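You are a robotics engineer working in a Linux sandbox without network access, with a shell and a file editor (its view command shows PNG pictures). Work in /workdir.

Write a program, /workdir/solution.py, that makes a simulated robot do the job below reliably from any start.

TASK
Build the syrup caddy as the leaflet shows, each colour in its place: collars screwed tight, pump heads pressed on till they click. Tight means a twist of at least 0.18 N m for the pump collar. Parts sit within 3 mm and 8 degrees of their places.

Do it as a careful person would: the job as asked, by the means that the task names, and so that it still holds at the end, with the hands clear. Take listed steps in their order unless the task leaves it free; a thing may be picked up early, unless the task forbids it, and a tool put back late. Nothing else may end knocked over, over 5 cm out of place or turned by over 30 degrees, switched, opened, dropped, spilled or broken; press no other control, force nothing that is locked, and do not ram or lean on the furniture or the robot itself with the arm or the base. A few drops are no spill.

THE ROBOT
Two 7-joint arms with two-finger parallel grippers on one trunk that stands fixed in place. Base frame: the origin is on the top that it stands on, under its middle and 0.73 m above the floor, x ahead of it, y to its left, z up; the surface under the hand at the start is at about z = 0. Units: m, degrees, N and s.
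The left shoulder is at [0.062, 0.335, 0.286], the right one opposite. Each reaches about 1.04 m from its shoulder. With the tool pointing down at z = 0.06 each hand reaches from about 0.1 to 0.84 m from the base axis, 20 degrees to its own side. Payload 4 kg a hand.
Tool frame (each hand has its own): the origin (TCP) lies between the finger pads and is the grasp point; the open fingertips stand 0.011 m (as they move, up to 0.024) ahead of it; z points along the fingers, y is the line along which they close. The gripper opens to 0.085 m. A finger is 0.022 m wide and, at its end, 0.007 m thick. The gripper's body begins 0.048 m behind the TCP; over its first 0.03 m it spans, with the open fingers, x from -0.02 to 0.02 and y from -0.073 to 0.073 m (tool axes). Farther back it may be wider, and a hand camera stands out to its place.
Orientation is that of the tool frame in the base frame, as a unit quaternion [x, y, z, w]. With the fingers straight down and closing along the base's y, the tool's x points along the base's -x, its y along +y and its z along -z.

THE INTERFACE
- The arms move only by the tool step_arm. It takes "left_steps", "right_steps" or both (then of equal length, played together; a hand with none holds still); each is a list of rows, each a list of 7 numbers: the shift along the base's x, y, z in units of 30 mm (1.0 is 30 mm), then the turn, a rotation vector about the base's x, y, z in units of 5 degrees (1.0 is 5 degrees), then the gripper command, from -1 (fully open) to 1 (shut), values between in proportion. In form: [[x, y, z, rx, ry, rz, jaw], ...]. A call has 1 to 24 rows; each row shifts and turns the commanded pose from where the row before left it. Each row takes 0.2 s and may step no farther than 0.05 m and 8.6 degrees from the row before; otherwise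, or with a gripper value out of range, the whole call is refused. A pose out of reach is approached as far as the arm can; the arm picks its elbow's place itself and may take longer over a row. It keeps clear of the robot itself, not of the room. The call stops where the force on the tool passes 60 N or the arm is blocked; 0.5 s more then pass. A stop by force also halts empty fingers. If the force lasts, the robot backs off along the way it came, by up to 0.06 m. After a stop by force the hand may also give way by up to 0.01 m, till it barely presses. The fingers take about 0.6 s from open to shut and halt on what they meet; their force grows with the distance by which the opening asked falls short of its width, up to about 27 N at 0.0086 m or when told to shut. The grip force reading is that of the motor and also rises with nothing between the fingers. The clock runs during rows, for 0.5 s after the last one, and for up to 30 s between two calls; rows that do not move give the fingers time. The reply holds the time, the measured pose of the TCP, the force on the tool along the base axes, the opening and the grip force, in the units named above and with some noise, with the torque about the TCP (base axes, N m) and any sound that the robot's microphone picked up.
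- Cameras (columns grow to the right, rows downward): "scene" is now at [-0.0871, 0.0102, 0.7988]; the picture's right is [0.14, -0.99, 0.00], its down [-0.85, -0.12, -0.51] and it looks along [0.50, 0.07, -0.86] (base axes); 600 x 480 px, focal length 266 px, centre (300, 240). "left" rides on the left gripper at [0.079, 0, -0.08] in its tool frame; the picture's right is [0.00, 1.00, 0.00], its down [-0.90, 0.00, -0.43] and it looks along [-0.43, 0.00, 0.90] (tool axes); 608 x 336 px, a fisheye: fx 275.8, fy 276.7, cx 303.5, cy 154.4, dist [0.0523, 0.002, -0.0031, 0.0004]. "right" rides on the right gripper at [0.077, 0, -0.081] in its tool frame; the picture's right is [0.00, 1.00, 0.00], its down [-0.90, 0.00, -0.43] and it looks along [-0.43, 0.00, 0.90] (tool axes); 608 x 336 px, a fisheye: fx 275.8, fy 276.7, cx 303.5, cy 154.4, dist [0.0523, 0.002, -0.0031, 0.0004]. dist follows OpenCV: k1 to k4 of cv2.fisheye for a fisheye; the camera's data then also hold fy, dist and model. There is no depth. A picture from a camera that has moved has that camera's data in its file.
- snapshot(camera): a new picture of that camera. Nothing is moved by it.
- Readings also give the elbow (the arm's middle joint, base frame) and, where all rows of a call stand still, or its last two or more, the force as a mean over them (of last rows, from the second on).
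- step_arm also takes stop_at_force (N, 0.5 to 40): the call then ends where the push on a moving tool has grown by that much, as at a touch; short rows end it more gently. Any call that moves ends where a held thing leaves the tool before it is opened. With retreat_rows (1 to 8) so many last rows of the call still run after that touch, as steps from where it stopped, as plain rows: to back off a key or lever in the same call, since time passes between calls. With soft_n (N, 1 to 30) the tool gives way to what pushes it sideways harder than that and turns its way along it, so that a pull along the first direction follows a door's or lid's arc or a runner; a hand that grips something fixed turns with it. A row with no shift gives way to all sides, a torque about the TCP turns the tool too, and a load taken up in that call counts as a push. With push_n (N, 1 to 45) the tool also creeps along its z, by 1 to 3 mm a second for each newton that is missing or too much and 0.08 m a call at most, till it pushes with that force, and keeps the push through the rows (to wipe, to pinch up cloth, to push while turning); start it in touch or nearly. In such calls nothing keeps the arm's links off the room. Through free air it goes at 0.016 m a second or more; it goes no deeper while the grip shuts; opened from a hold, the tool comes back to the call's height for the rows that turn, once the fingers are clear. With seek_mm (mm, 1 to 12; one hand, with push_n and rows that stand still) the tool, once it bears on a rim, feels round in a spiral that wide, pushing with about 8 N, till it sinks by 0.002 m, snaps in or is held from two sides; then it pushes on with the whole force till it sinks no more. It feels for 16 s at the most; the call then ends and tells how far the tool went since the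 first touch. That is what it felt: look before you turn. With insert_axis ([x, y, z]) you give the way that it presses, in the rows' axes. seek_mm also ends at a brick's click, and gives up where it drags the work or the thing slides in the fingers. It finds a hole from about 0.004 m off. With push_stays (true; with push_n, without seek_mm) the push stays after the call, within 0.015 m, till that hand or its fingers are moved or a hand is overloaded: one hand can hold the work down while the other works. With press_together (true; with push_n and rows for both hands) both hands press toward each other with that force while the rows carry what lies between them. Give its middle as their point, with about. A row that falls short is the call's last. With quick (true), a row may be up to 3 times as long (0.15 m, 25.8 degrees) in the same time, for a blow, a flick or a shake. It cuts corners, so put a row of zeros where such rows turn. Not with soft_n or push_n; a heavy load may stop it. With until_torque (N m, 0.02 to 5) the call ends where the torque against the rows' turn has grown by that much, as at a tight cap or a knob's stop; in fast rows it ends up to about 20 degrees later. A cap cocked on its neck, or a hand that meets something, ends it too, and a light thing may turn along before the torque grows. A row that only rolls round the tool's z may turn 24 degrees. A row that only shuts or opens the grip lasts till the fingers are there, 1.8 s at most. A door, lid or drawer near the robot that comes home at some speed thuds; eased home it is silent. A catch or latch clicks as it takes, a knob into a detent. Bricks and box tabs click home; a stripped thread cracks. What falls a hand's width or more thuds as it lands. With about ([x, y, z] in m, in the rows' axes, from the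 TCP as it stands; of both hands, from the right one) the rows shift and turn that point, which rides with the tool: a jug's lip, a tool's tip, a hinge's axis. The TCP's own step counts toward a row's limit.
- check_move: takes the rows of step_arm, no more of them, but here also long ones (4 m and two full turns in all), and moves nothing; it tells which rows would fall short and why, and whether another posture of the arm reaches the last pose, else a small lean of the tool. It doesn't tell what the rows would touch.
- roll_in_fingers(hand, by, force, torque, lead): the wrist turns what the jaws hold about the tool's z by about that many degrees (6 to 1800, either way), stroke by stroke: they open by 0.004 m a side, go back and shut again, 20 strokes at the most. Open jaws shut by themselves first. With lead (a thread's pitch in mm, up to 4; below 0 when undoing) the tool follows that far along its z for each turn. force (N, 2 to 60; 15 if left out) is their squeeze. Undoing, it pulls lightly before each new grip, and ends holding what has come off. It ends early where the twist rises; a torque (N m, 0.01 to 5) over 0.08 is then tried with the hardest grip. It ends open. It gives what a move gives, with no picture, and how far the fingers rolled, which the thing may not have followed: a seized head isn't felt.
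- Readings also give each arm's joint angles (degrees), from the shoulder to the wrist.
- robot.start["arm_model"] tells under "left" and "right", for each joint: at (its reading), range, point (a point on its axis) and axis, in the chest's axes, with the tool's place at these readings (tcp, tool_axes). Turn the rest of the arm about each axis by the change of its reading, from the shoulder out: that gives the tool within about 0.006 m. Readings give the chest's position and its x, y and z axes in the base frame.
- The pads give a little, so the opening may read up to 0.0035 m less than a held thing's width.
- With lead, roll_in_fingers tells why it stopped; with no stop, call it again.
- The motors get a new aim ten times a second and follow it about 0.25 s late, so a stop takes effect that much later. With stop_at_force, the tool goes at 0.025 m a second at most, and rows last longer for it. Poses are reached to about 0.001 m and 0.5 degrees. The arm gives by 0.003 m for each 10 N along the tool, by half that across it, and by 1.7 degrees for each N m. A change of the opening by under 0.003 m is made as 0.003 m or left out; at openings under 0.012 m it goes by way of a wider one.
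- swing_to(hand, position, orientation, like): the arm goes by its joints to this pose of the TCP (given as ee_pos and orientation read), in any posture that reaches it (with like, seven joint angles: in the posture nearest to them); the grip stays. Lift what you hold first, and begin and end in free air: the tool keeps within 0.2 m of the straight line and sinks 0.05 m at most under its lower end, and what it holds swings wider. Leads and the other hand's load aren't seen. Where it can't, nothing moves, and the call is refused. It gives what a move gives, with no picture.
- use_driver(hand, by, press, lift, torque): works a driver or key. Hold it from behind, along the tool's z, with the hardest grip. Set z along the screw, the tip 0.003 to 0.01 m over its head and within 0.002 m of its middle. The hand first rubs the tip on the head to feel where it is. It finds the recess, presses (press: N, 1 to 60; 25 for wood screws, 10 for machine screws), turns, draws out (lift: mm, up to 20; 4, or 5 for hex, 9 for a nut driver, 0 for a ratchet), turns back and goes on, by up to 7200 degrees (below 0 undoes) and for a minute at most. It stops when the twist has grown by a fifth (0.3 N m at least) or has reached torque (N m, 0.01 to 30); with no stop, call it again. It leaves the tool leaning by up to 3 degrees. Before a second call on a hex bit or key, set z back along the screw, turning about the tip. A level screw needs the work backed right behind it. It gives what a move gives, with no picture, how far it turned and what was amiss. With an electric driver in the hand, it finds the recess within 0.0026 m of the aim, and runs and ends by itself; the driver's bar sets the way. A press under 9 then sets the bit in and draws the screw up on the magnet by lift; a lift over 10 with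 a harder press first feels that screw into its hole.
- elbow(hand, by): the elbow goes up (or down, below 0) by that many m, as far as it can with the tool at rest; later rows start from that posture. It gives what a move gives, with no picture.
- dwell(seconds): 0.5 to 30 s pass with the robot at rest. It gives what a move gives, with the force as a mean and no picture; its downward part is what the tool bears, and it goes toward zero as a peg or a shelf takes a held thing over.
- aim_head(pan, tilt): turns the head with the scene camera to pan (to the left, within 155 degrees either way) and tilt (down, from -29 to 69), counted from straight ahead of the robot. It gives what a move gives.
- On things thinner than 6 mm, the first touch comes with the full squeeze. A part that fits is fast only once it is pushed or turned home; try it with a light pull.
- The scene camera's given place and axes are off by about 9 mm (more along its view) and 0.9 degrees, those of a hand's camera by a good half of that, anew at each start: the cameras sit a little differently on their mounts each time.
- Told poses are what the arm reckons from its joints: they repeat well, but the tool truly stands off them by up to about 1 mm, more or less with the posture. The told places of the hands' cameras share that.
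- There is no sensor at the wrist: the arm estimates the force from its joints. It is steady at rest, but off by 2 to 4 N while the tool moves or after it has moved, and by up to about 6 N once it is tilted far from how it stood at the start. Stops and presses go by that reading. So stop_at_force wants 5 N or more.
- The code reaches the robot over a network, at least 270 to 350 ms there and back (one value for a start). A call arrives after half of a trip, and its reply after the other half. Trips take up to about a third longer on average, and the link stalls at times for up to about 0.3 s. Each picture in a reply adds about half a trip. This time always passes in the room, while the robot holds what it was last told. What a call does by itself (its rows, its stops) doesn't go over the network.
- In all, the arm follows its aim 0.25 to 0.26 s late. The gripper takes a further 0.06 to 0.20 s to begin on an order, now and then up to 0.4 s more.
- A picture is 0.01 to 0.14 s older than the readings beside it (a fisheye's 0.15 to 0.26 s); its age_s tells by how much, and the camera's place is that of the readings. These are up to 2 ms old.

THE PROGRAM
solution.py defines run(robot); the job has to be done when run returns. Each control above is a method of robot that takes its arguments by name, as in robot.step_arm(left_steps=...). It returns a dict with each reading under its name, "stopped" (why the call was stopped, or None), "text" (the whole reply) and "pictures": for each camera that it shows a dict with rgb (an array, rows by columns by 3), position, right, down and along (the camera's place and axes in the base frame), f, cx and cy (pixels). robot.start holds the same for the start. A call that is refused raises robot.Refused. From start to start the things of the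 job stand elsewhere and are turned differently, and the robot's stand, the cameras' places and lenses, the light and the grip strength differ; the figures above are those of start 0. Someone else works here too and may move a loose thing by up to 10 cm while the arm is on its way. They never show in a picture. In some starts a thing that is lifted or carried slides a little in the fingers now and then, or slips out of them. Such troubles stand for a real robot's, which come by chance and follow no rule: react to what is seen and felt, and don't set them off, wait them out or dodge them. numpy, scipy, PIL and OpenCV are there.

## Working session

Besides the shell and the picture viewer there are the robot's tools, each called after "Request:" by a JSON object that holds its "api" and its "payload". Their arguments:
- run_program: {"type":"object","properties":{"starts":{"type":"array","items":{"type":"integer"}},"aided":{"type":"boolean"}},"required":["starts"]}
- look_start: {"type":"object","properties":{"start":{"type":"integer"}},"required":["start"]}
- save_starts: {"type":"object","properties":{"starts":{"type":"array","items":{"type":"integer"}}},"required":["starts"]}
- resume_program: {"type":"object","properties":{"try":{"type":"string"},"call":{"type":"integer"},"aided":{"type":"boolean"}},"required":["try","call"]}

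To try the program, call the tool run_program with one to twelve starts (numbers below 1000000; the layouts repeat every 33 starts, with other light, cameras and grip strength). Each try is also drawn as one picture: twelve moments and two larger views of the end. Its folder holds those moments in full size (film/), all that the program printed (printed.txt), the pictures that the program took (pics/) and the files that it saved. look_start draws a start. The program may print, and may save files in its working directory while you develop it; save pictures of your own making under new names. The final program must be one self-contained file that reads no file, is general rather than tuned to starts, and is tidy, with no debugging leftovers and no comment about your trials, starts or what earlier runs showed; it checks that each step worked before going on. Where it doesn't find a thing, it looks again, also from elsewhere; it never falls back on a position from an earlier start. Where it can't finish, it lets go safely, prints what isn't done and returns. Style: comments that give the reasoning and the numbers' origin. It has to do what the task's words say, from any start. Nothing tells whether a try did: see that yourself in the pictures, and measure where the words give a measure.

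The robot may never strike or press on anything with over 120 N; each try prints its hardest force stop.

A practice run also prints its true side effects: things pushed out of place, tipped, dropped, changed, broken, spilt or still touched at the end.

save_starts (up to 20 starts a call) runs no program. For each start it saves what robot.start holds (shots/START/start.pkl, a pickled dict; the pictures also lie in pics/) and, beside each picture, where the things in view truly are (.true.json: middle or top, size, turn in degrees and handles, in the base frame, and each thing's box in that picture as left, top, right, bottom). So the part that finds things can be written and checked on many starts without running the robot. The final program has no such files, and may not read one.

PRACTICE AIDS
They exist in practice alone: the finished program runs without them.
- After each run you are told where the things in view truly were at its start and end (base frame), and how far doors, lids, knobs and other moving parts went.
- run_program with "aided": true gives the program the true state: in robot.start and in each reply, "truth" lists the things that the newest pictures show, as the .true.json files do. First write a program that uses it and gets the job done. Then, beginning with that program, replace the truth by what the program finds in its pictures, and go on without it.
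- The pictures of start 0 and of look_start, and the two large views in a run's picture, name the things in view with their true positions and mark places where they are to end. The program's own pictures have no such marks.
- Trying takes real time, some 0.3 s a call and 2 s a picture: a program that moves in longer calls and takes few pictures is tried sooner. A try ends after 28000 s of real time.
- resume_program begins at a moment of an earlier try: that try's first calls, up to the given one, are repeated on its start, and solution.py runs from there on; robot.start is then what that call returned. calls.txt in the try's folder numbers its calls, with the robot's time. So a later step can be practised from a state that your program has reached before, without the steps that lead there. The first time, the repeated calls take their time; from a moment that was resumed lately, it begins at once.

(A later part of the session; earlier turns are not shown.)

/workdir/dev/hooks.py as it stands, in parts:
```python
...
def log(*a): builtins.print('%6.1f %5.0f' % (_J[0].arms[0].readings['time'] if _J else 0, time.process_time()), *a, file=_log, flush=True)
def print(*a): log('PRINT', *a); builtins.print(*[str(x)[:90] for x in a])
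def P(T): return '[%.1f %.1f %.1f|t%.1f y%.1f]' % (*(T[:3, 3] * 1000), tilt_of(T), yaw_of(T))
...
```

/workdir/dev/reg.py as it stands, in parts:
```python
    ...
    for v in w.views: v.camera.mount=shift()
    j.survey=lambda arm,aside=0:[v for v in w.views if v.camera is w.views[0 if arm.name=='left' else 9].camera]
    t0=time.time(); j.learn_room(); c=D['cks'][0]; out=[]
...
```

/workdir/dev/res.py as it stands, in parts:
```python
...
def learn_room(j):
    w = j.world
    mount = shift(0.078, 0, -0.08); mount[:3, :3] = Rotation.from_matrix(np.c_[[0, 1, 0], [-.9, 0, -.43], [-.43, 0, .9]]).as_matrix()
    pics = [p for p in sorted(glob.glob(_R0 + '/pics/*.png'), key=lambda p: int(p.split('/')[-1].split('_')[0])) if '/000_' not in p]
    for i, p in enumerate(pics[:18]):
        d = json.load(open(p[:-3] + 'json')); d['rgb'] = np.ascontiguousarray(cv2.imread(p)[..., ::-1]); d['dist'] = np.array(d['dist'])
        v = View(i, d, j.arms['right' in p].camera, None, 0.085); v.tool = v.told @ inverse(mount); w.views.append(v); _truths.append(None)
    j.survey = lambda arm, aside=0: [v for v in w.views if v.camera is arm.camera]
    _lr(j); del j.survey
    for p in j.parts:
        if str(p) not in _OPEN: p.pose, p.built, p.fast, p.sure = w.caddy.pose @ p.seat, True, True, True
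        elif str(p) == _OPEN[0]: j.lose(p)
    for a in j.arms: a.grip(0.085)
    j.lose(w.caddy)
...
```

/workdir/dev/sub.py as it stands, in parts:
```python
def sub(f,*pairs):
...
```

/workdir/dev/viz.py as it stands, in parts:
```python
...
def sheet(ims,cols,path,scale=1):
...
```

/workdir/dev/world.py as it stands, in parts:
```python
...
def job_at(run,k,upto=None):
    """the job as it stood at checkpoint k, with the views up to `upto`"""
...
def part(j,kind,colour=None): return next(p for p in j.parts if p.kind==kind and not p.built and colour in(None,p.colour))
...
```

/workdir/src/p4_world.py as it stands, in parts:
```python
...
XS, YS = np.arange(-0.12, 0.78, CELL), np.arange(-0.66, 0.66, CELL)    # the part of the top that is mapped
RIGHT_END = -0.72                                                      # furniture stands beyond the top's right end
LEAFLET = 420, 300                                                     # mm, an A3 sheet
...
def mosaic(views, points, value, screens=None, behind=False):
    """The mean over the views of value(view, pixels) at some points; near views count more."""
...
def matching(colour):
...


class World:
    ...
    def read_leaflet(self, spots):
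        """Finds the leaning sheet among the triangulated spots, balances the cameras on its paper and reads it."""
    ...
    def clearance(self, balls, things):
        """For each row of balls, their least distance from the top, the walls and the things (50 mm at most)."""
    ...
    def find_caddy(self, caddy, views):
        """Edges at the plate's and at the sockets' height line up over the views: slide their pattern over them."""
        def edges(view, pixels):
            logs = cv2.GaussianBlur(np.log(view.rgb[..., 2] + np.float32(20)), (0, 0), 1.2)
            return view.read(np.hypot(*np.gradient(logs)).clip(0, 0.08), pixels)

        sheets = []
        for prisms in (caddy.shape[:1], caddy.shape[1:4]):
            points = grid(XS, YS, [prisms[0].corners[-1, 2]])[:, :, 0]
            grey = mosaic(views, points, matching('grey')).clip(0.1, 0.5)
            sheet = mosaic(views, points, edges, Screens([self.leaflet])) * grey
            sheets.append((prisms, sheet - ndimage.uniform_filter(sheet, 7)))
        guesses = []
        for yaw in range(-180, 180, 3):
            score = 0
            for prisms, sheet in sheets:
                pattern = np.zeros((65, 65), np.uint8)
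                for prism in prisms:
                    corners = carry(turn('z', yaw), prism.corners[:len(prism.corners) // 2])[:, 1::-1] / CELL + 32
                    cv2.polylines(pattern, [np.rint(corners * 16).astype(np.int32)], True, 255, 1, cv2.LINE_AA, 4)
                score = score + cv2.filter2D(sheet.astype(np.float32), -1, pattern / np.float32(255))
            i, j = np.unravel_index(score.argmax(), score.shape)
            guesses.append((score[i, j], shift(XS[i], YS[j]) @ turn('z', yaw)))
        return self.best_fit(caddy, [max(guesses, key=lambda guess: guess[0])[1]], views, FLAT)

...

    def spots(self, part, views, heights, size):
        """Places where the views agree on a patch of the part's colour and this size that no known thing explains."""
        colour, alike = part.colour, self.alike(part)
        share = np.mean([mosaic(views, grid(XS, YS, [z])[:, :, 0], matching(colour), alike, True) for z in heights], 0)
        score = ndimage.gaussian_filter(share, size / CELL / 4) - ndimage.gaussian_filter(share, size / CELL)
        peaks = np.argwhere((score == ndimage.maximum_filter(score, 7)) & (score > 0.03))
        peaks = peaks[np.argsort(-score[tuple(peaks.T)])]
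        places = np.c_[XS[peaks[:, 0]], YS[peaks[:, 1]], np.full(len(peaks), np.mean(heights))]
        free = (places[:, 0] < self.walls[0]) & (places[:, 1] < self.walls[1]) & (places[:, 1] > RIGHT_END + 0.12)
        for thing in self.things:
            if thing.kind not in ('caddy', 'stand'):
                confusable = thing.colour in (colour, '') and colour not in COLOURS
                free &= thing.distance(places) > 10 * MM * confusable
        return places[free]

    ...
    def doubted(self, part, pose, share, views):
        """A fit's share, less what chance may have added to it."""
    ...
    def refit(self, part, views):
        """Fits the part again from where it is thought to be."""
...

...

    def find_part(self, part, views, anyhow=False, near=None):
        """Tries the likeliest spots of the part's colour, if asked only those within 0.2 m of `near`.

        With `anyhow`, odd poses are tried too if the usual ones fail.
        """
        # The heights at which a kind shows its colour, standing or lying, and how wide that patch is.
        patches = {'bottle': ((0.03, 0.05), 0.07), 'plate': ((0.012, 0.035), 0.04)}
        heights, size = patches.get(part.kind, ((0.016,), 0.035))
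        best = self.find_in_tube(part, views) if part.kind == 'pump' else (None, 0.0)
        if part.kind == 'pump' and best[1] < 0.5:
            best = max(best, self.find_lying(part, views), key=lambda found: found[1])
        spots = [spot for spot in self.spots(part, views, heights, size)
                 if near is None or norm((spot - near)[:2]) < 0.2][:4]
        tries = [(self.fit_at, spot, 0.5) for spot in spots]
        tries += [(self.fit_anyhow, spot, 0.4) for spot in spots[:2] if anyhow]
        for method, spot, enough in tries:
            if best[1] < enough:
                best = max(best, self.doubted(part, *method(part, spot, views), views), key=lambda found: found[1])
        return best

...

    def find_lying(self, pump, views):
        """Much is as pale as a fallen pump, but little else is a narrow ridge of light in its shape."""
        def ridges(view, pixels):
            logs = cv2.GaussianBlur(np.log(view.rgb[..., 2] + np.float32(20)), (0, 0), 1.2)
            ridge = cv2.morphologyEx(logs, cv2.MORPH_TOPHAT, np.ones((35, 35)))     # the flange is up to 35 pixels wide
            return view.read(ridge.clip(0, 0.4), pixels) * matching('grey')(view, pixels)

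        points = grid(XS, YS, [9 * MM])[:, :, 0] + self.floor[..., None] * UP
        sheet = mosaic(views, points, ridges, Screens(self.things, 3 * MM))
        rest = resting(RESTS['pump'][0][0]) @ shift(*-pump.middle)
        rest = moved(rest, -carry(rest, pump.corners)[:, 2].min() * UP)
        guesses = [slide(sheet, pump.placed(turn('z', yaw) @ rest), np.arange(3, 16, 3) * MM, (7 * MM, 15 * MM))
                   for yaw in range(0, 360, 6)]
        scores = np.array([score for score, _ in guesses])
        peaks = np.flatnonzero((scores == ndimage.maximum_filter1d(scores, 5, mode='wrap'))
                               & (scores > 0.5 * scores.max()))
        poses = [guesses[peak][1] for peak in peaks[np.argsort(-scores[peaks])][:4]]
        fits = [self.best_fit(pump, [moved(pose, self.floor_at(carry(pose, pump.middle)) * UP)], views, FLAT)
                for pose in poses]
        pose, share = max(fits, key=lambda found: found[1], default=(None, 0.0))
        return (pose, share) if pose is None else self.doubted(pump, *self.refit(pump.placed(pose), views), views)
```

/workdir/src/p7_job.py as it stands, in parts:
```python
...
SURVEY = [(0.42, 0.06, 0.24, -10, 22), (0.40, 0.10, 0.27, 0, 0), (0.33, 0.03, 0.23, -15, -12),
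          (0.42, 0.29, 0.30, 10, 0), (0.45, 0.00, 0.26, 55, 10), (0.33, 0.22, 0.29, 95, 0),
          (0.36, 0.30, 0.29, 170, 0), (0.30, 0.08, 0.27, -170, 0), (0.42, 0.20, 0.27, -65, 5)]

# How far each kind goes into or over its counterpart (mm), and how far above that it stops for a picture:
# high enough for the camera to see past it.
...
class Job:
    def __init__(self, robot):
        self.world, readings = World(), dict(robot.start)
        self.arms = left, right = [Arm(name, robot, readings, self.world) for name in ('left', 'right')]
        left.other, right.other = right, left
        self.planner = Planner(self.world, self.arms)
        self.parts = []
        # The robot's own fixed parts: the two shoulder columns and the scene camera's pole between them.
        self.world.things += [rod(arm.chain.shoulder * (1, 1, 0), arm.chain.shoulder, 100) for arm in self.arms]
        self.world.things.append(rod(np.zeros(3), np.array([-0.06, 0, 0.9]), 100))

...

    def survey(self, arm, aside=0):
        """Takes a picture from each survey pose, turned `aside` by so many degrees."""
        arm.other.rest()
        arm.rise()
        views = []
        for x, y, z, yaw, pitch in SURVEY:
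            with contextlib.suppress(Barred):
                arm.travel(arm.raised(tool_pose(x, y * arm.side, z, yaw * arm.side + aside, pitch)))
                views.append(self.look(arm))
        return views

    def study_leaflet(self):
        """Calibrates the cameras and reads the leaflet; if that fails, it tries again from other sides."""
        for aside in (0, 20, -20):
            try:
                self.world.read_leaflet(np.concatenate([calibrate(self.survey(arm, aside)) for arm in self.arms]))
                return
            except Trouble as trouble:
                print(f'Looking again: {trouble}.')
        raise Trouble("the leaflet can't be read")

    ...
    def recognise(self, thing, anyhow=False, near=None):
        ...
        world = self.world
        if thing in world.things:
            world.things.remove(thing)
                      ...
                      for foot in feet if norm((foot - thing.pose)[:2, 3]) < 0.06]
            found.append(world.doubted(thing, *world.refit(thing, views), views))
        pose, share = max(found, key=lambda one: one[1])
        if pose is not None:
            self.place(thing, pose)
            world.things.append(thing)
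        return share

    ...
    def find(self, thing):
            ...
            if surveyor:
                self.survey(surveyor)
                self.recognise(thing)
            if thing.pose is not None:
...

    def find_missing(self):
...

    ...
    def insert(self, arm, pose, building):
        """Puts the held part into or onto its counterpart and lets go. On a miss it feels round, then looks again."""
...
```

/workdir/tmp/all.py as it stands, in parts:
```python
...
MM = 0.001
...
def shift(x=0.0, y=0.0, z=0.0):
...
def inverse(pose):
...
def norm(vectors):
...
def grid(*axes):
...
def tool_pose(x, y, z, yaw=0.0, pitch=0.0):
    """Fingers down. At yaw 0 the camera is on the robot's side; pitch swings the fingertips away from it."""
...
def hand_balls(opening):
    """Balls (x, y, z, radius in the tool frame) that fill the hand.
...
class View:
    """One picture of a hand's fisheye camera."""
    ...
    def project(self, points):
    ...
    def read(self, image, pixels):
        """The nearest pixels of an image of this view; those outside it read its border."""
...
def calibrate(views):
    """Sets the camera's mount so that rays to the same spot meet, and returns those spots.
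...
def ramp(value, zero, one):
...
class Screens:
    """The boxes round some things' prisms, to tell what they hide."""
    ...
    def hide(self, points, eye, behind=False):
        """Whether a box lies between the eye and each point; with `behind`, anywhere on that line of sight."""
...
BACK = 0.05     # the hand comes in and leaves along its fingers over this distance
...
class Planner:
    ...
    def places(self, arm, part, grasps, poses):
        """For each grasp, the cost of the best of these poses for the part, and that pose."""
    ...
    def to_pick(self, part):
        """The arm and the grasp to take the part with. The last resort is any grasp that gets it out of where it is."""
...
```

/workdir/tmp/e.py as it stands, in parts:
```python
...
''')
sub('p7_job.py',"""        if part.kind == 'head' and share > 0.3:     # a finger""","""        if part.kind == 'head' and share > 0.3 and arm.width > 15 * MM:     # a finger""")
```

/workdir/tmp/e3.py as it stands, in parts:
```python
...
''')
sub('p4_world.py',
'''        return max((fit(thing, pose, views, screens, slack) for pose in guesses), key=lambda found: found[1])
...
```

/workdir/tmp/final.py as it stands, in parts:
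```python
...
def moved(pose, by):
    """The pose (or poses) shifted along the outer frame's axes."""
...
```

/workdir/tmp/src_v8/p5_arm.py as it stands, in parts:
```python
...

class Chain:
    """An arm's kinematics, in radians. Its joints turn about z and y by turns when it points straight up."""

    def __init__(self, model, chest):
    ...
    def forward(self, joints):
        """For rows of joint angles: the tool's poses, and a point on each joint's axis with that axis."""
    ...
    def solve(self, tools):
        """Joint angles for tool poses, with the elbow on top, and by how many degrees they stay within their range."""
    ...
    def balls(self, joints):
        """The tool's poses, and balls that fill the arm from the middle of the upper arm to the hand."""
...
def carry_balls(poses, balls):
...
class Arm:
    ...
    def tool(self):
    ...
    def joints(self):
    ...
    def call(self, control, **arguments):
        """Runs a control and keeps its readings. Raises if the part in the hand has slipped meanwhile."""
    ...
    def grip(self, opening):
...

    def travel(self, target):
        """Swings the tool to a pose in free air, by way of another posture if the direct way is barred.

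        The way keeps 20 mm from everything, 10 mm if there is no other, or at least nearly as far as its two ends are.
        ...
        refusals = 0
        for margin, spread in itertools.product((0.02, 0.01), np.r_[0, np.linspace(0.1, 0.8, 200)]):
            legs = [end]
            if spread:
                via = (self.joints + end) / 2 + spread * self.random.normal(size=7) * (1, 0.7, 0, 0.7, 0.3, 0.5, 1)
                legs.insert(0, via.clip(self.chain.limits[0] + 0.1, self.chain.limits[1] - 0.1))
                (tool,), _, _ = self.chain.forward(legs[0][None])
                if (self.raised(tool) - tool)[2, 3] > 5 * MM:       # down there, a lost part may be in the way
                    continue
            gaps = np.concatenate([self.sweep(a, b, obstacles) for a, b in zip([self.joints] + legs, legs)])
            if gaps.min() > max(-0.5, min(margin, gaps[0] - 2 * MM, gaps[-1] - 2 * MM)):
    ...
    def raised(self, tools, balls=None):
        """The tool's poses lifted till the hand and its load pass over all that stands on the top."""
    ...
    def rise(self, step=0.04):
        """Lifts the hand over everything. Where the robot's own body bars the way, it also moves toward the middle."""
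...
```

```bash
cd /workdir/dev; pkill -f reg.py; python3 - <<'E'
from sub import *
sub('p4_world.py',
'''RIGHT_END = -0.72                                                      # furniture''','''FRONT = 0.03                                                           # behind this x, only a fallen part can lie
RIGHT_END = -0.72                                                      # furniture''',
'''            grey = mosaic(views, points, matching('grey')).clip(0.1, 0.5)
''','''            grey = mosaic(views, points, matching('grey')).clip(0.1, 0.5) * (XS > FRONT)[:, None]
''',
'''    def spots(self, part, views, heights, size):''','''    def spots(self, part, views, heights, size, behind=False):''',
'''        for thing in self.things:
            if thing.kind not in ('caddy', 'stand'):''','''        free &= (places[:, 0] < FRONT) == behind
        for thing in self.things:
            if thing.kind not in ('caddy', 'stand'):''',
'''    def find_part(self, part, views, anyhow=False, near=None):
        """Tries the likeliest spots of the part's colour, if asked only those within 0.2 m of `near`.

        With `anyhow`, odd poses are tried too if the usual ones fail.
        """''','''    def find_part(self, part, views, anyhow=False, near=None, behind=False):
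        """Tries the likeliest spots of the part's colour, if asked only those within 0.2 m of `near`.

        With `anyhow`, odd poses are tried too if the usual ones fail. The strip `behind` the shoulders is searched
        by itself, as the robot's feet and the top's edge make many false spots there.
        """''',
'''if part.kind == 'pump' else (None, 0.0)
        if part.kind == 'pump' and best[1] < 0.5:
            best = max(best, self.find_lying(part, views), key=lambda found: found[1])
        spots = [spot for spot in self.spots(part, views, heights, size)''','''if part.kind == 'pump' and not behind else (None, 0.0)
        if part.kind == 'pump' and best[1] < 0.5:
            best = max(best, self.find_lying(part, views, behind), key=lambda found: found[1])
        spots = [spot for spot in self.spots(part, views, heights, size, behind)''',
'''    def find_lying(self, pump, views):''','''    def find_lying(self, pump, views, behind):''',
'''        sheet = mosaic(views, points, ridges, Screens(self.things, 3 * MM))
''','''        sheet = mosaic(views, points, ridges, Screens(self.things, 3 * MM))
        sheet[XS > FRONT + pump.reach if behind else XS < FRONT] = 0
''')
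sub('p7_job.py',
'''            found.append(world.doubted(thing, *world.refit(thing, views), views))
''','''            found.append(world.doubted(thing, *world.refit(thing, views), views))
            if max(share for _, share in found) < 0.4:
                pose, share = world.find_part(thing, views, anyhow, near, behind=True)
                found += [(pose, share)] * (share > 0.35)
''',
'''(0.42, 0.20, 0.27, -65, 5)]
''','''(0.42, 0.20, 0.27, -65, 5)]
BEHIND = [(0.20, 0.12, 0.27, 165, 5)]       # a search for a lost part also looks back past the shoulder
''',
'''    def survey(self, arm, aside=0):
        """Takes a picture from each survey pose, turned `aside` by so many degrees."""''','''    def survey(self, arm, poses, aside=0):
        """Takes a picture from each of the poses, turned `aside` by so many degrees."""''',
'''pitch in SURVEY:''','''pitch in poses:''',
'''                self.world.read_leaflet(np.concatenate([calibrate(self.survey(arm, aside)) for arm in self.arms]))
''','''                spots = [calibrate(self.survey(arm, SURVEY, aside)) for arm in self.arms]
                self.world.read_leaflet(np.concatenate(spots))
''',
'''                self.survey(surveyor)
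''','''                self.survey(surveyor, SURVEY + BEHIND)
''',
'''        # The robot's own fixed parts: the two shoulder columns and the scene camera's pole between them.
''','''        # The robot's own fixed parts: the two shoulder columns and the scene camera's pole between them.
''')
sub('p5_arm.py','''        for margin, spread in itertools.product((0.02, 0.01), np.r_[0, np.linspace(0.1, 0.8, 200)]):
            legs = [end]
            if spread:
                via = (self.joints + end) / 2 + spread * self.random.normal(size=7) * (1, 0.7, 0, 0.7, 0.3, 0.5, 1)
                legs.insert(0, via.clip(self.chain.limits[0] + 0.1, self.chain.limits[1] - 0.1))
                (tool,), _, _ = self.chain.forward(legs[0][None])
                if (self.raised(tool) - tool)[2, 3] > 5 * MM:       # down there, a lost part may be in the way
                    continue
''','''        for margin, legs in ((margin, legs) for margin in (0.02, 0.01) for legs in self.routes(end)):
''','''    def travel(self, target):
        """Swings the tool to a pose in free air, by way of another posture if the direct way is barred.
''','''    def routes(self, end):
        """Lists of postures that lead to a posture: directly, with one stop at random, and last with the arm drawn in."""
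        def sound(stops):
            stops = np.clip(stops, self.chain.limits[0] + 0.1, self.chain.limits[1] - 0.1)
            tools = self.chain.forward(stops)[0]
            low = (self.raised(tools) - tools)[:, 2, 3].max() > 5 * MM      # down there, a lost part may be in the way
            return [] if low else [[*stops, end]]

        yield [end]
        for spread in np.linspace(0.1, 0.8, 200):
            yield from sound([(self.joints + end) / 2 + spread * self.random.normal(size=7) * PLAY])
        # To get round the camera's pole, the arm takes a posture close to its shoulder, pans in it, and unfolds.
        for spread, near in zip(np.linspace(0, 0.5, 100), itertools.cycle((end, self.joints))):
            folded = near + spread * self.random.normal(size=7) * PLAY
            yield from sound([np.r_[self.joints[0], folded[1:]], np.r_[end[0], folded[1:]]])

    def travel(self, target):
        """Swings the tool to a pose in free air, by way of other postures if the direct way is barred.
''','''

class Chain:''','''PLAY = (1, 0.7, 0, 0.7, 0.3, 0.5, 1)    # how freely each joint is varied in the search for a way round


class Chain:''')
import re,glob
for f in glob.glob('*.py'):
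    s=open(f).read(); t=s.replace('lambda arm,aside=0:','lambda arm,*a:').replace('lambda arm, aside=0:','lambda arm, *a:')
    if t!=s: open(f,'w').write(t)
E
sed -n 1,10p ../src/p5_arm.py; cat > t4.py <<'E'
from hem import *
j,D=job_at('041_start201',1); p=part(j,'head','mango'); pl=j.planner; w=j.world; pl.bold=False
a,g=pl.to_pick(p); tool=a.raised(p.pose@g.pose@shift(z=-BACK)); q0=a.joints; print(np.degrees(q0).round(),np.degrees(a.chain.solve(tool[None])[0][0]).round())
for seed in range(6):
    a.random=np.random.default_rng(seed); L=[]; a.swing=lambda q:L.append(np.degrees(q).round().tolist()); t0=time.time()
    try: a.travel(tool)
    except Trouble as e: L.append(str(e))
    print('%.1fs'%(time.time()-t0),L[:-1] or L)
# coverage of the rear strip
pts=grid(np.arange(.03,-.12,-.03),np.arange(.5,-.61,-.04),[.01])[:,:,0]; S=Screens([t for t in w.things if t.kind=='robot'])
for poses in (SURVEY,SURVEY+BEHIND):
    n=0
    for arm in j.arms:
        for x,y,z,yaw,pitch in poses:
            T=tool_pose(x,y*arm.side,z,yaw*arm.side,pitch); q,room=arm.chain.solve(T[None])
            if (x,y,z,yaw,pitch) in BEHIND: print(arm.name,room,w.clearance(np.concatenate([arm.chain.balls(q)[1],carry_balls(T[None],hand_balls(.085))],1),w.things))
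            v0=D['V'][0]; v=View.__new__(View); v.__dict__.update(v0.__dict__); v.told=T@inverse(v0.tool)@v0.told; v.tool=T; v._clear=None
            n=n+v.read(v.clear,v.project(pts))*ramp(norm(pts-v.eye),.62,.3)*~S.hide(pts.reshape(-1,3),v.eye).reshape(pts.shape[:2])
    for r in n: print(''.join('%2d'%min(9,x*10) for x in r))
    print()
E
python3 t4.py
```

```text
# ---------------------------------------------------------------------------------------- the arms

MIDDLE = np.array([0.36, 0, 0.36])      # in the air between the arms, where both are at ease
PLAY = (1, 0.7, 0, 0.7, 0.3, 0.5, 1)    # how freely each joint is varied in the search for a way round


class Chain:
    """An arm's kinematics, in radians. Its joints turn about z and y by turns when it points straight up."""
[-42.  12.   2. 118. -34.  62. -56.] [131.  16.   0. 121.  -5.  83.  -5.]
8.6s [[-42.0, -22.0, 2.0, 139.0, -35.0, 84.0, -58.0], [131.0, -22.0, 2.0, 139.0, -35.0, 84.0, -58.0]]
9.0s [[-42.0, -13.0, 2.0, 119.0, -34.0, 87.0, -104.0], [131.0, -13.0, 2.0, 119.0, -34.0, 87.0, -104.0]]
9.4s [[-42.0, -4.0, 2.0, 139.0, -28.0, 75.0, -73.0], [131.0, -4.0, 2.0, 139.0, -28.0, 75.0, -73.0]]
3.1s [[-42.0, -12.0, 2.0, 139.0, -30.0, 67.0, -66.0], [131.0, -12.0, 2.0, 139.0, -30.0, 67.0, -66.0]]
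6.4s [[-42.0, -10.0, 2.0, 128.0, -38.0, 80.0, -69.0], [131.0, -10.0, 2.0, 128.0, -38.0, 80.0, -69.0]]
2.4s [[-42.0, -6.0, 2.0, 133.0, -27.0, 67.0, -62.0], [131.0, -6.0, 2.0, 133.0, -27.0, 67.0, -62.0]]
 0 1 1 0 0 0 7 7 8 9 9 9 0 0 9 9 9 9 7 9 0 0 0 1 1 0 0 0
 0 0 1 0 0 0 4 5 8 9 9 8 0 0 8 9 9 8 4 4 0 0 0 1 0 0 0 0
 0 0 0 0 0 2 3 3 6 6 9 6 0 0 6 9 8 6 3 3 2 0 0 0 0 0 0 0
 0 0 0 0 0 1 2 2 4 4 5 4 0 0 4 5 4 4 2 2 1 0 0 0 0 0 0 0
 0 0 0 0 0 1 1 1 2 2 2 2 0 0 2 2 2 2 1 1 1 0 0 0 0 0 0 0

left [29.0797097] [0.05]
right [29.08010745] [0.05]
 0 1 1 0 0 0 9 9 9 9 9 9 0 0 9 9 9 9 9 9 0 0 0 1 1 0 0 0
 0 0 1 0 0 0 9 9 9 9 9 9 0 0 9 9 9 9 9 9 0 0 0 1 0 0 0 0
 0 0 0 0 0 6 8 9 9 9 9 9 0 0 9 9 9 9 9 8 6 0 0 0 0 0 0 0
 0 0 0 0 0 4 6 7 9 9 9 9 0 0 9 9 9 9 7 6 4 0 0 0 0 0 0 0
 0 0 0 0 1 3 4 5 7 8 6 6 0 0 6 6 8 7 5 4 3 1 0 0 0 0 0 0
```

```bash
cd /workdir/dev; python3 - <<'E'
from sub import *
sub('p7_job.py','BEHIND = [(0.20, 0.12, 0.27, 165, 5)]       # a search for a lost part also looks back past the shoulder',
'# A search for a lost part also looks back past the shoulder, on either side of it.\nBEHIND = [(0.20, 0.12, 0.27, 165, 5), (0.26, 0.40, 0.27, -165, 10)]')
sub('p5_arm.py','"""Lists of postures that lead to a posture: directly, with one stop at random, and last with the arm drawn in."""','"""Lists of postures that lead to a posture: directly, with one stop at random, or with the arm drawn in."""')
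s=open('t4.py').read().replace('range(6)','range(0)'); open('t4.py','w').write(s)
E
python3 t4.py | tail -11; cd ..; cat src/p*.py > tmp/final.py; python3 tmp/lint.py | grep -v "unused local"; awk 'length>120' src/p*.py
cat > dev/drop2.py <<'E'


# ---- plates only, each let fall once over the tubes (development only) ----
_start = int(os.getcwd().split('start')[-1]); _rng = np.random.default_rng(_start); _seen = set()
_lr = Job.learn_room
def learn_room(self):
    _lr(self); self.find_missing()
    for p in self.parts: p.built = p.kind != 'plate'
Job.learn_room = learn_room; Job.review = lambda s: None
_pick = Job.pick
def pick(self, part):
    arm = _pick(self, part)
    if part not in _seen:
        _seen.add(part); tubes = [t.pose[:3, 3] for t in self.world.things if t.kind == 'tube']
        spot = tubes[_rng.integers(3)] + np.r_[_rng.choice([-.04, .04]), _rng.uniform(0, .05), 0]
        arm.rise(); arm.travel(moved(arm.tool, (spot - part.centre) * (1, 1, 0))); log('DROP', part, P(part.pose))
        arm.call('step_arm', **{arm.name + '_steps': [[0, 0, 0, 0, 0, 0, -.3]] * 3}); arm.grip(0)
    return arm
Job.pick = pick
E
sh dev/mk.sh dev/drop2.py
```

```text
left [29.0797097] [0.05]
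left [27.56809314] [0.01665129]
right [29.08010745] [0.05]
right [27.59082479] [0.05]
 5 6 6 0 0 0 9 9 9 9 9 9 0 0 9 9 9 9 9 9 0 0 0 6 6 5 5 4
 4 4 5 0 0 0 9 9 9 9 9 9 0 0 9 9 9 9 9 9 0 0 0 5 4 4 3 3
 0 3 3 0 0 6 8 9 9 9 9 9 0 0 9 9 9 9 9 8 6 0 0 3 3 0 3 2
 0 2 2 2 0 4 6 7 9 9 9 9 0 0 9 9 9 9 7 6 4 0 2 2 2 0 0 2
 0 2 2 2 1 3 4 5 7 8 6 6 0 0 6 6 8 7 5 4 3 1 2 2 2 0 0 1

unused globals {'run'}
unused def __post_init__
unused def __str__
["SOCKET_Y, SLOT_Y = 16, -40      # mm from the caddy's middle; x runs to the right as seen from the slots", "SYMMETRY = {'bottle': 4, 'pump': 24, 'collar': 24, 'head': 1, 'plate': 2}   # round parts are tried every 15 degrees", "HOLDERS = {'pump': 'tube', 'plate': 'stand'}    # what these parts stand in at the start", "        # Patches of colour hardly tell a part's ends apart, but its edges do: so it is also tried end for end.", '        self.planner.failed.append(tool)        # should the plate stay here, it is tried another way']
2576 solution.py
```

Request:
{"api": "run_program", "payload": {"starts": [0,3,5,9,14,18,23,27], "aided": true}}

```text
start 0: the program ran to its end; ended at 1328 s after 487 calls; force stops 0; side effects: none; picture: runs/042_start0/film.png
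truly, at the start (base frame, m): syrup caddy middle [0.337, 0.064, 0.023], turned -99.0 degrees; lime pump bottle middle [0.422, 0.333, 0.062], turned 111.0 degrees; syrup pump middle [0.255, -0.149, 0.078], turned -88.0 degrees; lime name plate middle [0.346, -0.265, 0.027], turned -88.0 degrees; mango pump bottle middle [0.35, 0.461, 0.062], turned 137.0 degrees; syrup pump middle [0.341, -0.146, 0.078], turned -88.0 degrees; mango name plate middle [0.432, -0.262, 0.027], turned -88.0 degrees; ginger pump bottle middle [0.333, 0.299, 0.062], turned -53.0 degrees; syrup pump middle [0.427, -0.143, 0.078], turned -88.0 degrees; ginger name plate middle [0.26, -0.268, 0.027], turned -88.0 degrees; pump collar middle [0.184, 0.306, 0.02], turned 113.0 degrees; pump head middle [0.486, -0.367, 0.012], turned -99.0 degrees; pump collar middle [0.454, -0.008, 0.011], turned -146.0 degrees; pump head middle [0.276, -0.359, 0.012], turned 76.0 degrees; pump collar middle [0.453, 0.127, 0.011], turned -112.0 degrees; pump head middle [0.343, -0.203, 0.021], turned -88.0 degrees
truly, at the end (base frame, m): syrup caddy middle [0.337, 0.064, 0.023], turned -99.0 degrees; lime pump bottle middle [0.422, 0.333, 0.062], turned 111.0 degrees; syrup pump middle [0.23, -0.161, 0.078], turned -82.0 degrees; lime name plate middle [0.311, 0.156, 0.031], turned 81.0 degrees; mango pump bottle middle [0.35, 0.461, 0.062], turned 137.0 degrees; syrup pump middle [0.315, -0.148, 0.078], turned -82.0 degrees; mango name plate middle [0.298, 0.07, 0.031], turned 81.0 degrees; ginger pump bottle middle [0.333, 0.299, 0.062], turned -53.0 degrees; syrup pump middle [0.4, -0.135, 0.078], turned -83.0 degrees; ginger name plate middle [0.338, -0.041, 0.029], turned -9.0 degrees; pump collar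 middle [0.184, 0.306, 0.02], turned 113.0 degrees; pump head middle [0.486, -0.367, 0.012], turned -99.0 degrees; pump collar middle [0.454, -0.008, 0.011], turned -146.0 degrees; pump head middle [0.276, -0.359, 0.012], turned 76.0 degrees; pump collar middle [0.453, 0.127, 0.011], turned -112.0 degrees; pump head middle [0.321, -0.205, 0.021], turned -81.0 degrees
Trying again: the ginger plate slipped out of the fingers.
Trying again: no way was found to get the ginger plate to its place.
Trying again: the lime plate slipped out of the fingers.
Trying again: the mango plate slipped out of the fingers.
Trying again: no way was found to get the ginger plate to its place.
Trying again: no way was found to get the ginger plate to its place.
Trying again: no way was found to get the ginger plate to its place.
Trying again: the fingers didn't close on the ginger plate as they should.
Trying again: the ginger plate slipped out of the fingers.
Trying again: no way was found to get the ginger plate to its place.
Trying again: no way was found to get the ginger plate to its place.
Trying again: no way was found to get the ginger plate to its place.
Stopped: the ginger plate couldn't be built in. Not done: plate (ginger)

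start 3: the program ran to its end; ended at 495 s after 187 calls; force stops 0; side effects: none; picture: runs/042_start3/film.png
truly, at the start (base frame, m): syrup caddy middle [0.354, 0.02, 0.023], turned -105.0 degrees; lime pump bottle middle [0.238, 0.435, 0.053], turned -179.0 degrees; syrup pump middle [0.254, -0.215, 0.078], turned -90.0 degrees; lime name plate middle [0.34, -0.334, 0.027], turned -90.0 degrees; mango pump bottle middle [0.438, 0.417, 0.062], turned 32.0 degrees; syrup pump middle [0.34, -0.215, 0.078], turned -90.0 degrees; mango name plate middle [0.426, -0.334, 0.027], turned -90.0 degrees; ginger pump bottle middle [0.349, 0.398, 0.062], turned -10.0 degrees; syrup pump middle [0.426, -0.215, 0.078], turned -90.0 degrees; ginger name plate middle [0.254, -0.334, 0.027], turned -90.0 degrees; pump collar middle [0.286, 0.228, 0.02], turned -168.0 degrees; pump head middle [0.495, -0.393, 0.012], turned 75.0 degrees; pump collar middle [0.428, 0.327, 0.02], turned -77.0 degrees; pump head middle [0.108, -0.175, 0.012], turned 66.0 degrees; pump collar middle [0.627, 0.269, 0.011], turned -77.0 degrees; pump head middle [0.339, -0.272, 0.021], turned -90.0 degrees
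truly, at the end (base frame, m): syrup caddy middle [0.353, 0.02, 0.023], turned -105.0 degrees; lime pump bottle middle [0.238, 0.435, 0.053], turned -179.0 degrees; syrup pump middle [0.253, -0.215, 0.078], turned -90.0 degrees; lime name plate middle [0.336, 0.115, 0.031], turned -105.0 degrees; mango pump bottle middle [0.438, 0.417, 0.062], turned 32.0 degrees; syrup pump middle [0.339, -0.215, 0.078], turned -90.0 degrees; mango name plate middle [0.313, 0.026, 0.037], turned 74.0 degrees; ginger pump bottle middle [0.349, 0.398, 0.062], turned -10.0 degrees; syrup pump middle [0.425, -0.215, 0.078], turned -90.0 degrees; ginger name plate middle [0.292, -0.055, 0.031], turned 75.0 degrees; pump collar middle [0.286, 0.228, 0.02], turned -168.0 degrees; pump head middle [0.495, -0.393, 0.012], turned 75.0 degrees; pump collar middle [0.428, 0.327, 0.02], turned -77.0 degrees; pump head middle [0.339, -0.272, 0.021], turned -90.0 degrees
Trying again: the ginger plate slipped out of the fingers.
Trying again: the lime plate slipped out of the fingers.
Trying again: the mango plate slipped out of the fingers.
The caddy is built.

start 5: the program ran to its end; ended at 888 s after 338 calls; force stops 0; side effects: none; picture: runs/042_start5/film.png
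truly, at the start (base frame, m): syrup caddy middle [0.369, -0.009, 0.023], turned -90.0 degrees; lime pump bottle middle [0.215, 0.39, 0.053], turned 107.0 degrees; syrup pump middle [0.304, -0.215, 0.078], turned -90.0 degrees; lime name plate middle [0.39, -0.334, 0.027], turned -90.0 degrees; mango pump bottle middle [0.416, 0.418, 0.058], turned -49.0 degrees; syrup pump middle [0.39, -0.215, 0.078], turned -90.0 degrees; mango name plate middle [0.476, -0.334, 0.027], turned -90.0 degrees; ginger pump bottle middle [0.354, 0.215, 0.062], turned 67.0 degrees; syrup pump middle [0.476, -0.215, 0.078], turned -90.0 degrees; ginger name plate middle [0.304, -0.334, 0.027], turned -90.0 degrees; pump collar middle [0.254, 0.274, 0.018], turned 153.0 degrees; pump head middle [0.572, -0.294, 0.012], turned -32.0 degrees; pump collar middle [0.483, 0.114, 0.011], turned 110.0 degrees; pump head middle [0.101, -0.184, 0.012], turned 45.0 degrees; pump collar middle [0.433, 0.179, 0.016], turned -106.0 degrees; pump head middle [0.389, -0.272, 0.021], turned -90.0 degrees
truly, at the end (base frame, m): syrup caddy middle [0.369, -0.009, 0.023], turned -90.0 degrees; lime pump bottle middle [0.215, 0.39, 0.053], turned 107.0 degrees; syrup pump middle [0.304, -0.215, 0.078], turned -90.0 degrees; lime name plate middle [0.33, 0.08, 0.031], turned 90.0 degrees; mango pump bottle middle [0.416, 0.418, 0.058], turned -49.0 degrees; syrup pump middle [0.39, -0.215, 0.078], turned -90.0 degrees; mango name plate middle [0.329, -0.009, 0.031], turned 90.0 degrees; ginger pump bottle middle [0.354, 0.215, 0.062], turned 67.0 degrees; syrup pump middle [0.476, -0.215, 0.078], turned -90.0 degrees; ginger name plate middle [0.329, -0.096, 0.031], turned 90.0 degrees; pump collar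 middle [0.254, 0.274, 0.018], turned 153.0 degrees; pump head middle [0.572, -0.294, 0.012], turned -32.0 degrees; pump collar middle [0.483, 0.114, 0.011], turned 110.0 degrees; pump head middle [0.101, -0.184, 0.012], turned 45.0 degrees; pump collar middle [0.433, 0.179, 0.016], turned -106.0 degrees; pump head middle [0.389, -0.272, 0.021], turned -90.0 degrees
Trying again: the ginger plate slipped out of the fingers.
Trying again: the lime plate slipped out of the fingers.
Trying again: the lime plate slipped out of the fingers.
Trying again: the lime plate slipped out of the fingers.
Trying again: the mango plate slipped out of the fingers.
The caddy is built.

start 9: the program ran to its end; ended at 591 s after 234 calls; force stops 0; side effects: none; picture: runs/042_start9/film.png
truly, at the start (base frame, m): syrup caddy middle [0.37, 0.028, 0.023], turned -92.0 degrees; lime pump bottle middle [0.355, 0.44, 0.057], turned 108.0 degrees; syrup pump middle [0.304, -0.215, 0.078], turned -90.0 degrees; lime name plate middle [0.39, -0.334, 0.027], turned -90.0 degrees; mango pump bottle middle [0.462, 0.45, 0.057], turned -124.0 degrees; syrup pump middle [0.39, -0.215, 0.078], turned -90.0 degrees; mango name plate middle [0.476, -0.334, 0.027], turned -90.0 degrees; ginger pump bottle middle [0.188, 0.384, 0.053], turned 43.0 degrees; syrup pump middle [0.476, -0.215, 0.078], turned -90.0 degrees; ginger name plate middle [0.304, -0.334, 0.027], turned -90.0 degrees; pump collar middle [0.316, 0.227, 0.02], turned 51.0 degrees; pump head middle [0.209, -0.187, 0.012], turned 85.0 degrees; pump collar middle [0.507, 0.288, 0.017], turned -124.0 degrees; pump head middle [0.593, -0.312, 0.012], turned -34.0 degrees; pump collar middle [0.494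, 0.123, 0.011], turned -89.0 degrees; pump head middle [0.389, -0.272, 0.021], turned -90.0 degrees
truly, at the end (base frame, m): syrup caddy middle [0.37, 0.028, 0.023], turned -92.0 degrees; lime pump bottle middle [0.355, 0.44, 0.057], turned 108.0 degrees; syrup pump middle [0.304, -0.214, 0.078], turned -90.0 degrees; lime name plate middle [0.333, 0.118, 0.031], turned -93.0 degrees; mango pump bottle middle [0.462, 0.45, 0.057], turned -124.0 degrees; syrup pump middle [0.39, -0.215, 0.078], turned -90.0 degrees; mango name plate middle [0.329, 0.029, 0.031], turned 88.0 degrees; ginger pump bottle middle [0.188, 0.384, 0.053], turned 43.0 degrees; syrup pump middle [0.476, -0.215, 0.078], turned -90.0 degrees; ginger name plate middle [0.327, -0.058, 0.031], turned -92.0 degrees; pump collar middle [0.316, 0.227, 0.02], turned 51.0 degrees; pump head middle [0.209, -0.187, 0.012], turned 85.0 degrees; pump collar middle [0.507, 0.288, 0.017], turned -124.0 degrees; pump head middle [0.593, -0.312, 0.012], turned -34.0 degrees; pump collar middle [0.494, 0.123, 0.011], turned -89.0 degrees; pump head middle [0.389, -0.272, 0.021], turned -90.0 degrees
Trying again: the ginger plate slipped out of the fingers.
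Trying again: the lime plate slipped out of the fingers.
Trying again: the mango plate slipped out of the fingers.
The caddy is built.

start 14: the program ran to its end; ended at 768 s after 309 calls; force stops 0; side effects: none; picture: runs/042_start14/film.png
truly, at the start (base frame, m): syrup caddy middle [0.374, -0.012, 0.023], turned -92.0 degrees; lime pump bottle middle [0.259, 0.44, 0.053], turned 149.0 degrees; syrup pump middle [0.304, -0.215, 0.078], turned -90.0 degrees; lime name plate middle [0.39, -0.334, 0.027], turned -90.0 degrees; mango pump bottle middle [0.159, 0.35, 0.053], turned -75.0 degrees; syrup pump middle [0.39, -0.215, 0.078], turned -90.0 degrees; mango name plate middle [0.476, -0.334, 0.027], turned -90.0 degrees; ginger pump bottle middle [0.441, 0.354, 0.062], turned 94.0 degrees; syrup pump middle [0.476, -0.215, 0.078], turned -90.0 degrees; ginger name plate middle [0.304, -0.334, 0.027], turned -90.0 degrees; pump collar middle [0.256, -0.108, 0.011], turned 23.0 degrees; pump head middle [0.598, -0.25, 0.012], turned 148.0 degrees; pump collar middle [0.301, 0.349, 0.02], turned 116.0 degrees; pump head middle [0.458, -0.423, 0.012], turned -91.0 degrees; pump collar middle [0.386, 0.172, 0.015], turned -54.0 degrees; pump head middle [0.389, -0.272, 0.021], turned -90.0 degrees
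truly, at the end (base frame, m): syrup caddy middle [0.374, -0.012, 0.023], turned -92.0 degrees; lime pump bottle middle [0.259, 0.44, 0.053], turned 149.0 degrees; syrup pump middle [0.305, -0.215, 0.078], turned -91.0 degrees; lime name plate middle [0.338, 0.077, 0.031], turned 89.0 degrees; mango pump bottle middle [0.159, 0.35, 0.053], turned -75.0 degrees; syrup pump middle [0.39, -0.216, 0.078], turned -91.0 degrees; mango name plate middle [0.334, -0.011, 0.031], turned 89.0 degrees; ginger pump bottle middle [0.441, 0.354, 0.062], turned 94.0 degrees; syrup pump middle [0.476, -0.217, 0.078], turned -91.0 degrees; ginger name plate middle [0.331, -0.098, 0.031], turned 88.0 degrees; pump collar middle [0.256, -0.108, 0.011], turned 23.0 degrees; pump head middle [0.598, -0.25, 0.012], turned 148.0 degrees; pump collar middle [0.301, 0.349, 0.02], turned 116.0 degrees; pump head middle [0.458, -0.423, 0.012], turned -91.0 degrees; pump collar middle [0.386, 0.172, 0.015], turned -54.0 degrees; pump head middle [0.389, -0.273, 0.021], turned -91.0 degrees
Trying again: the ginger plate slipped out of the fingers.
Trying again: the lime plate slipped out of the fingers.
Trying again: the fingers didn't close on the lime plate as they should.
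Trying again: the mango plate slipped out of the fingers.
The caddy is built.

start 18: the program ran to its end; ended at 668 s after 269 calls; force stops 0; side effects: none; picture: runs/042_start18/film.png
truly, at the start (base frame, m): syrup caddy middle [0.396, 0.029, 0.023], turned -88.0 degrees; lime pump bottle middle [0.53, 0.427, 0.053], turned -122.0 degrees; syrup pump middle [0.266, -0.231, 0.078], turned -82.0 degrees; lime name plate middle [0.368, -0.337, 0.027], turned -82.0 degrees; mango pump bottle middle [0.552, 0.31, 0.053], turned 179.0 degrees; syrup pump middle [0.351, -0.219, 0.078], turned -82.0 degrees; mango name plate middle [0.453, -0.324, 0.027], turned -82.0 degrees; ginger pump bottle middle [0.433, 0.266, 0.062], turned 19.0 degrees; syrup pump middle [0.436, -0.206, 0.078], turned -82.0 degrees; ginger name plate middle [0.283, -0.349, 0.027], turned -82.0 degrees; pump collar middle [0.256, 0.06, 0.011], turned 116.0 degrees; pump head middle [0.482, -0.278, 0.021], turned 2.0 degrees; pump collar middle [0.389, 0.413, 0.016], turned -117.0 degrees; pump head middle [0.621, -0.265, 0.012], turned 73.0 degrees; pump collar middle [0.44, 0.347, 0.02], turned -72.0 degrees; pump head middle [0.358, -0.275, 0.021], turned -82.0 degrees
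truly, at the end (base frame, m): syrup caddy middle [0.396, 0.029, 0.023], turned -88.0 degrees; lime pump bottle middle [0.53, 0.427, 0.053], turned -122.0 degrees; syrup pump middle [0.266, -0.232, 0.078], turned -82.0 degrees; lime name plate middle [0.354, 0.116, 0.031], turned -88.0 degrees; mango pump bottle middle [0.552, 0.31, 0.053], turned 179.0 degrees; syrup pump middle [0.351, -0.219, 0.078], turned -82.0 degrees; mango name plate middle [0.357, 0.028, 0.031], turned 92.0 degrees; ginger pump bottle middle [0.433, 0.266, 0.062], turned 19.0 degrees; syrup pump middle [0.436, -0.206, 0.078], turned -82.0 degrees; ginger name plate middle [0.359, -0.06, 0.031], turned 92.0 degrees; pump collar middle [0.256, 0.06, 0.011], turned 116.0 degrees; pump head middle [0.482, -0.278, 0.021], turned 2.0 degrees; pump collar middle [0.389, 0.413, 0.016], turned -117.0 degrees; pump head middle [0.633, -0.269, 0.012], turned 68.0 degrees; pump collar middle [0.44, 0.347, 0.02], turned -72.0 degrees; pump head middle [0.358, -0.275, 0.021], turned -82.0 degrees
Trying again: the ginger plate slipped out of the fingers.
Trying again: the lime plate slipped out of the fingers.
Trying again: the mango plate slipped out of the fingers.
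The caddy is built.

start 23: the program ran to its end; ended at 1266 s after 465 calls; force stops 0; side effects: none; picture: runs/042_start23/film.png
truly, at the start (base frame, m): syrup caddy middle [0.38, 0.0, 0.023], turned -90.0 degrees; lime pump bottle middle [0.49, 0.122, 0.053], turned -129.0 degrees; syrup pump middle [0.303, -0.23, 0.078], turned -87.0 degrees; lime name plate middle [0.396, -0.345, 0.027], turned -87.0 degrees; mango pump bottle middle [0.162, 0.344, 0.053], turned -39.0 degrees; syrup pump middle [0.389, -0.226, 0.078], turned -87.0 degrees; mango name plate middle [0.482, -0.34, 0.027], turned -87.0 degrees; ginger pump bottle middle [0.374, 0.204, 0.062], turned -50.0 degrees; syrup pump middle [0.475, -0.221, 0.078], turned -87.0 degrees; ginger name plate middle [0.31, -0.349, 0.027], turned -87.0 degrees; pump collar middle [0.253, 0.011, 0.011], turned -35.0 degrees; pump head middle [0.306, -0.284, 0.021], turned 84.0 degrees; pump collar middle [0.248, 0.451, 0.011], turned 3.0 degrees; pump head middle [0.216, -0.155, 0.012], turned 144.0 degrees; pump collar middle [0.498, -0.072, 0.011], turned -118.0 degrees; pump head middle [0.391, -0.283, 0.021], turned -87.0 degrees
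truly, at the end (base frame, m): syrup caddy middle [0.378, 0.001, 0.023], turned -91.0 degrees; lime pump bottle middle [0.49, 0.122, 0.053], turned -129.0 degrees; syrup pump middle [0.303, -0.232, 0.078], turned -83.0 degrees; lime name plate middle [0.34, 0.089, 0.031], turned 89.0 degrees; mango pump bottle middle [0.162, 0.344, 0.053], turned -39.0 degrees; syrup pump middle [0.388, -0.227, 0.078], turned -87.0 degrees; mango name plate middle [0.339, 0.001, 0.031], turned 89.0 degrees; ginger pump bottle middle [0.374, 0.204, 0.062], turned -50.0 degrees; syrup pump middle [0.474, -0.222, 0.078], turned -87.0 degrees; ginger name plate middle [0.337, -0.087, 0.031], turned 89.0 degrees; pump collar middle [0.253, 0.011, 0.011], turned -35.0 degrees; pump head middle [0.305, -0.285, 0.021], turned 84.0 degrees; pump collar middle [0.248, 0.451, 0.011], turned 3.0 degrees; pump head middle [0.216, -0.155, 0.012], turned 144.0 degrees; pump collar middle [0.498, -0.072, 0.011], turned -118.0 degrees; pump head middle [0.389, -0.288, 0.021], turned -126.0 degrees
Trying again: the ginger plate slipped out of the fingers.
Trying again: no way was found to get the ginger plate to its place.
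Trying again: the lime plate slipped out of the fingers.
Trying again: the mango plate slipped out of the fingers.
Trying again: no way was found to get the ginger plate to its place.
Trying again: the fingers didn't close on the ginger plate as they should.
The caddy is built.

start 27: the program ran to its end; ended at 1660 s after 630 calls; force stops 0; side effects: none; picture: runs/042_start27/film.png
truly, at the start (base frame, m): syrup caddy middle [0.391, 0.007, 0.023], turned -116.0 degrees; lime pump bottle middle [0.468, 0.244, 0.062], turned 81.0 degrees; syrup pump middle [0.27, -0.204, 0.078], turned -91.0 degrees; lime name plate middle [0.355, -0.324, 0.027], turned -91.0 degrees; mango pump bottle middle [0.188, 0.333, 0.053], turned -6.0 degrees; syrup pump middle [0.356, -0.205, 0.078], turned -91.0 degrees; mango name plate middle [0.441, -0.325, 0.027], turned -91.0 degrees; ginger pump bottle middle [0.175, 0.429, 0.053], turned 52.0 degrees; syrup pump middle [0.442, -0.206, 0.078], turned -91.0 degrees; ginger name plate middle [0.269, -0.323, 0.027], turned -91.0 degrees; pump collar middle [0.202, -0.061, 0.011], turned -100.0 degrees; pump head middle [0.603, -0.342, 0.012], turned -179.0 degrees; pump collar middle [0.536, 0.247, 0.016], turned -176.0 degrees; pump head middle [0.294, -0.419, 0.012], turned 99.0 degrees; pump collar middle [0.503, 0.373, 0.02], turned -87.0 degrees; pump head middle [0.354, -0.262, 0.021], turned -91.0 degrees
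truly, at the end (base frame, m): syrup caddy middle [0.385, 0.007, 0.023], turned -118.0 degrees; lime pump bottle middle [0.468, 0.244, 0.062], turned 81.0 degrees; syrup pump middle [0.27, -0.205, 0.078], turned -91.0 degrees; lime name plate middle [0.39, 0.103, 0.031], turned 62.0 degrees; mango pump bottle middle [0.188, 0.333, 0.053], turned -6.0 degrees; syrup pump middle [0.356, -0.207, 0.078], turned -91.0 degrees; mango name plate middle [0.35, 0.025, 0.031], turned -117.0 degrees; ginger pump bottle middle [0.175, 0.429, 0.053], turned 52.0 degrees; syrup pump middle [0.442, -0.208, 0.078], turned -91.0 degrees; ginger name plate middle [0.318, -0.06, 0.024], turned 62.0 degrees; pump collar middle [0.202, -0.061, 0.011], turned -100.0 degrees; pump head middle [0.603, -0.342, 0.012], turned -179.0 degrees; pump collar middle [0.536, 0.247, 0.016], turned -176.0 degrees; pump head middle [0.294, -0.419, 0.012], turned 99.0 degrees; pump collar middle [0.503, 0.373, 0.02], turned -87.0 degrees; pump head middle [0.354, -0.263, 0.021], turned -91.0 degrees
Trying again: the ginger plate slipped out of the fingers.
Trying again: the ginger plate doesn't go in.
Trying again: the fingers didn't close on the ginger plate as they should.
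Trying again: the ginger plate doesn't seem to sit right.
Trying again: the ginger plate slipped out of the fingers.
Trying again: the ginger plate slipped out of the fingers.
Trying again: the right hand doesn't get to its place.
Trying again: the ginger plate doesn't seem to sit right.
Trying again: no way was found to get the ginger plate to its place.
Trying again: the lime plate slipped out of the fingers.
Trying again: the mango plate slipped out of the fingers.
Trying again: the fingers didn't close on the mango plate as they should.
Trying again: the fingers didn't close on the mango plate as they should.
Trying again: no way was found to get the ginger plate to its place.
Stopped: the ginger plate couldn't be built in. Not done: plate (ginger)
```

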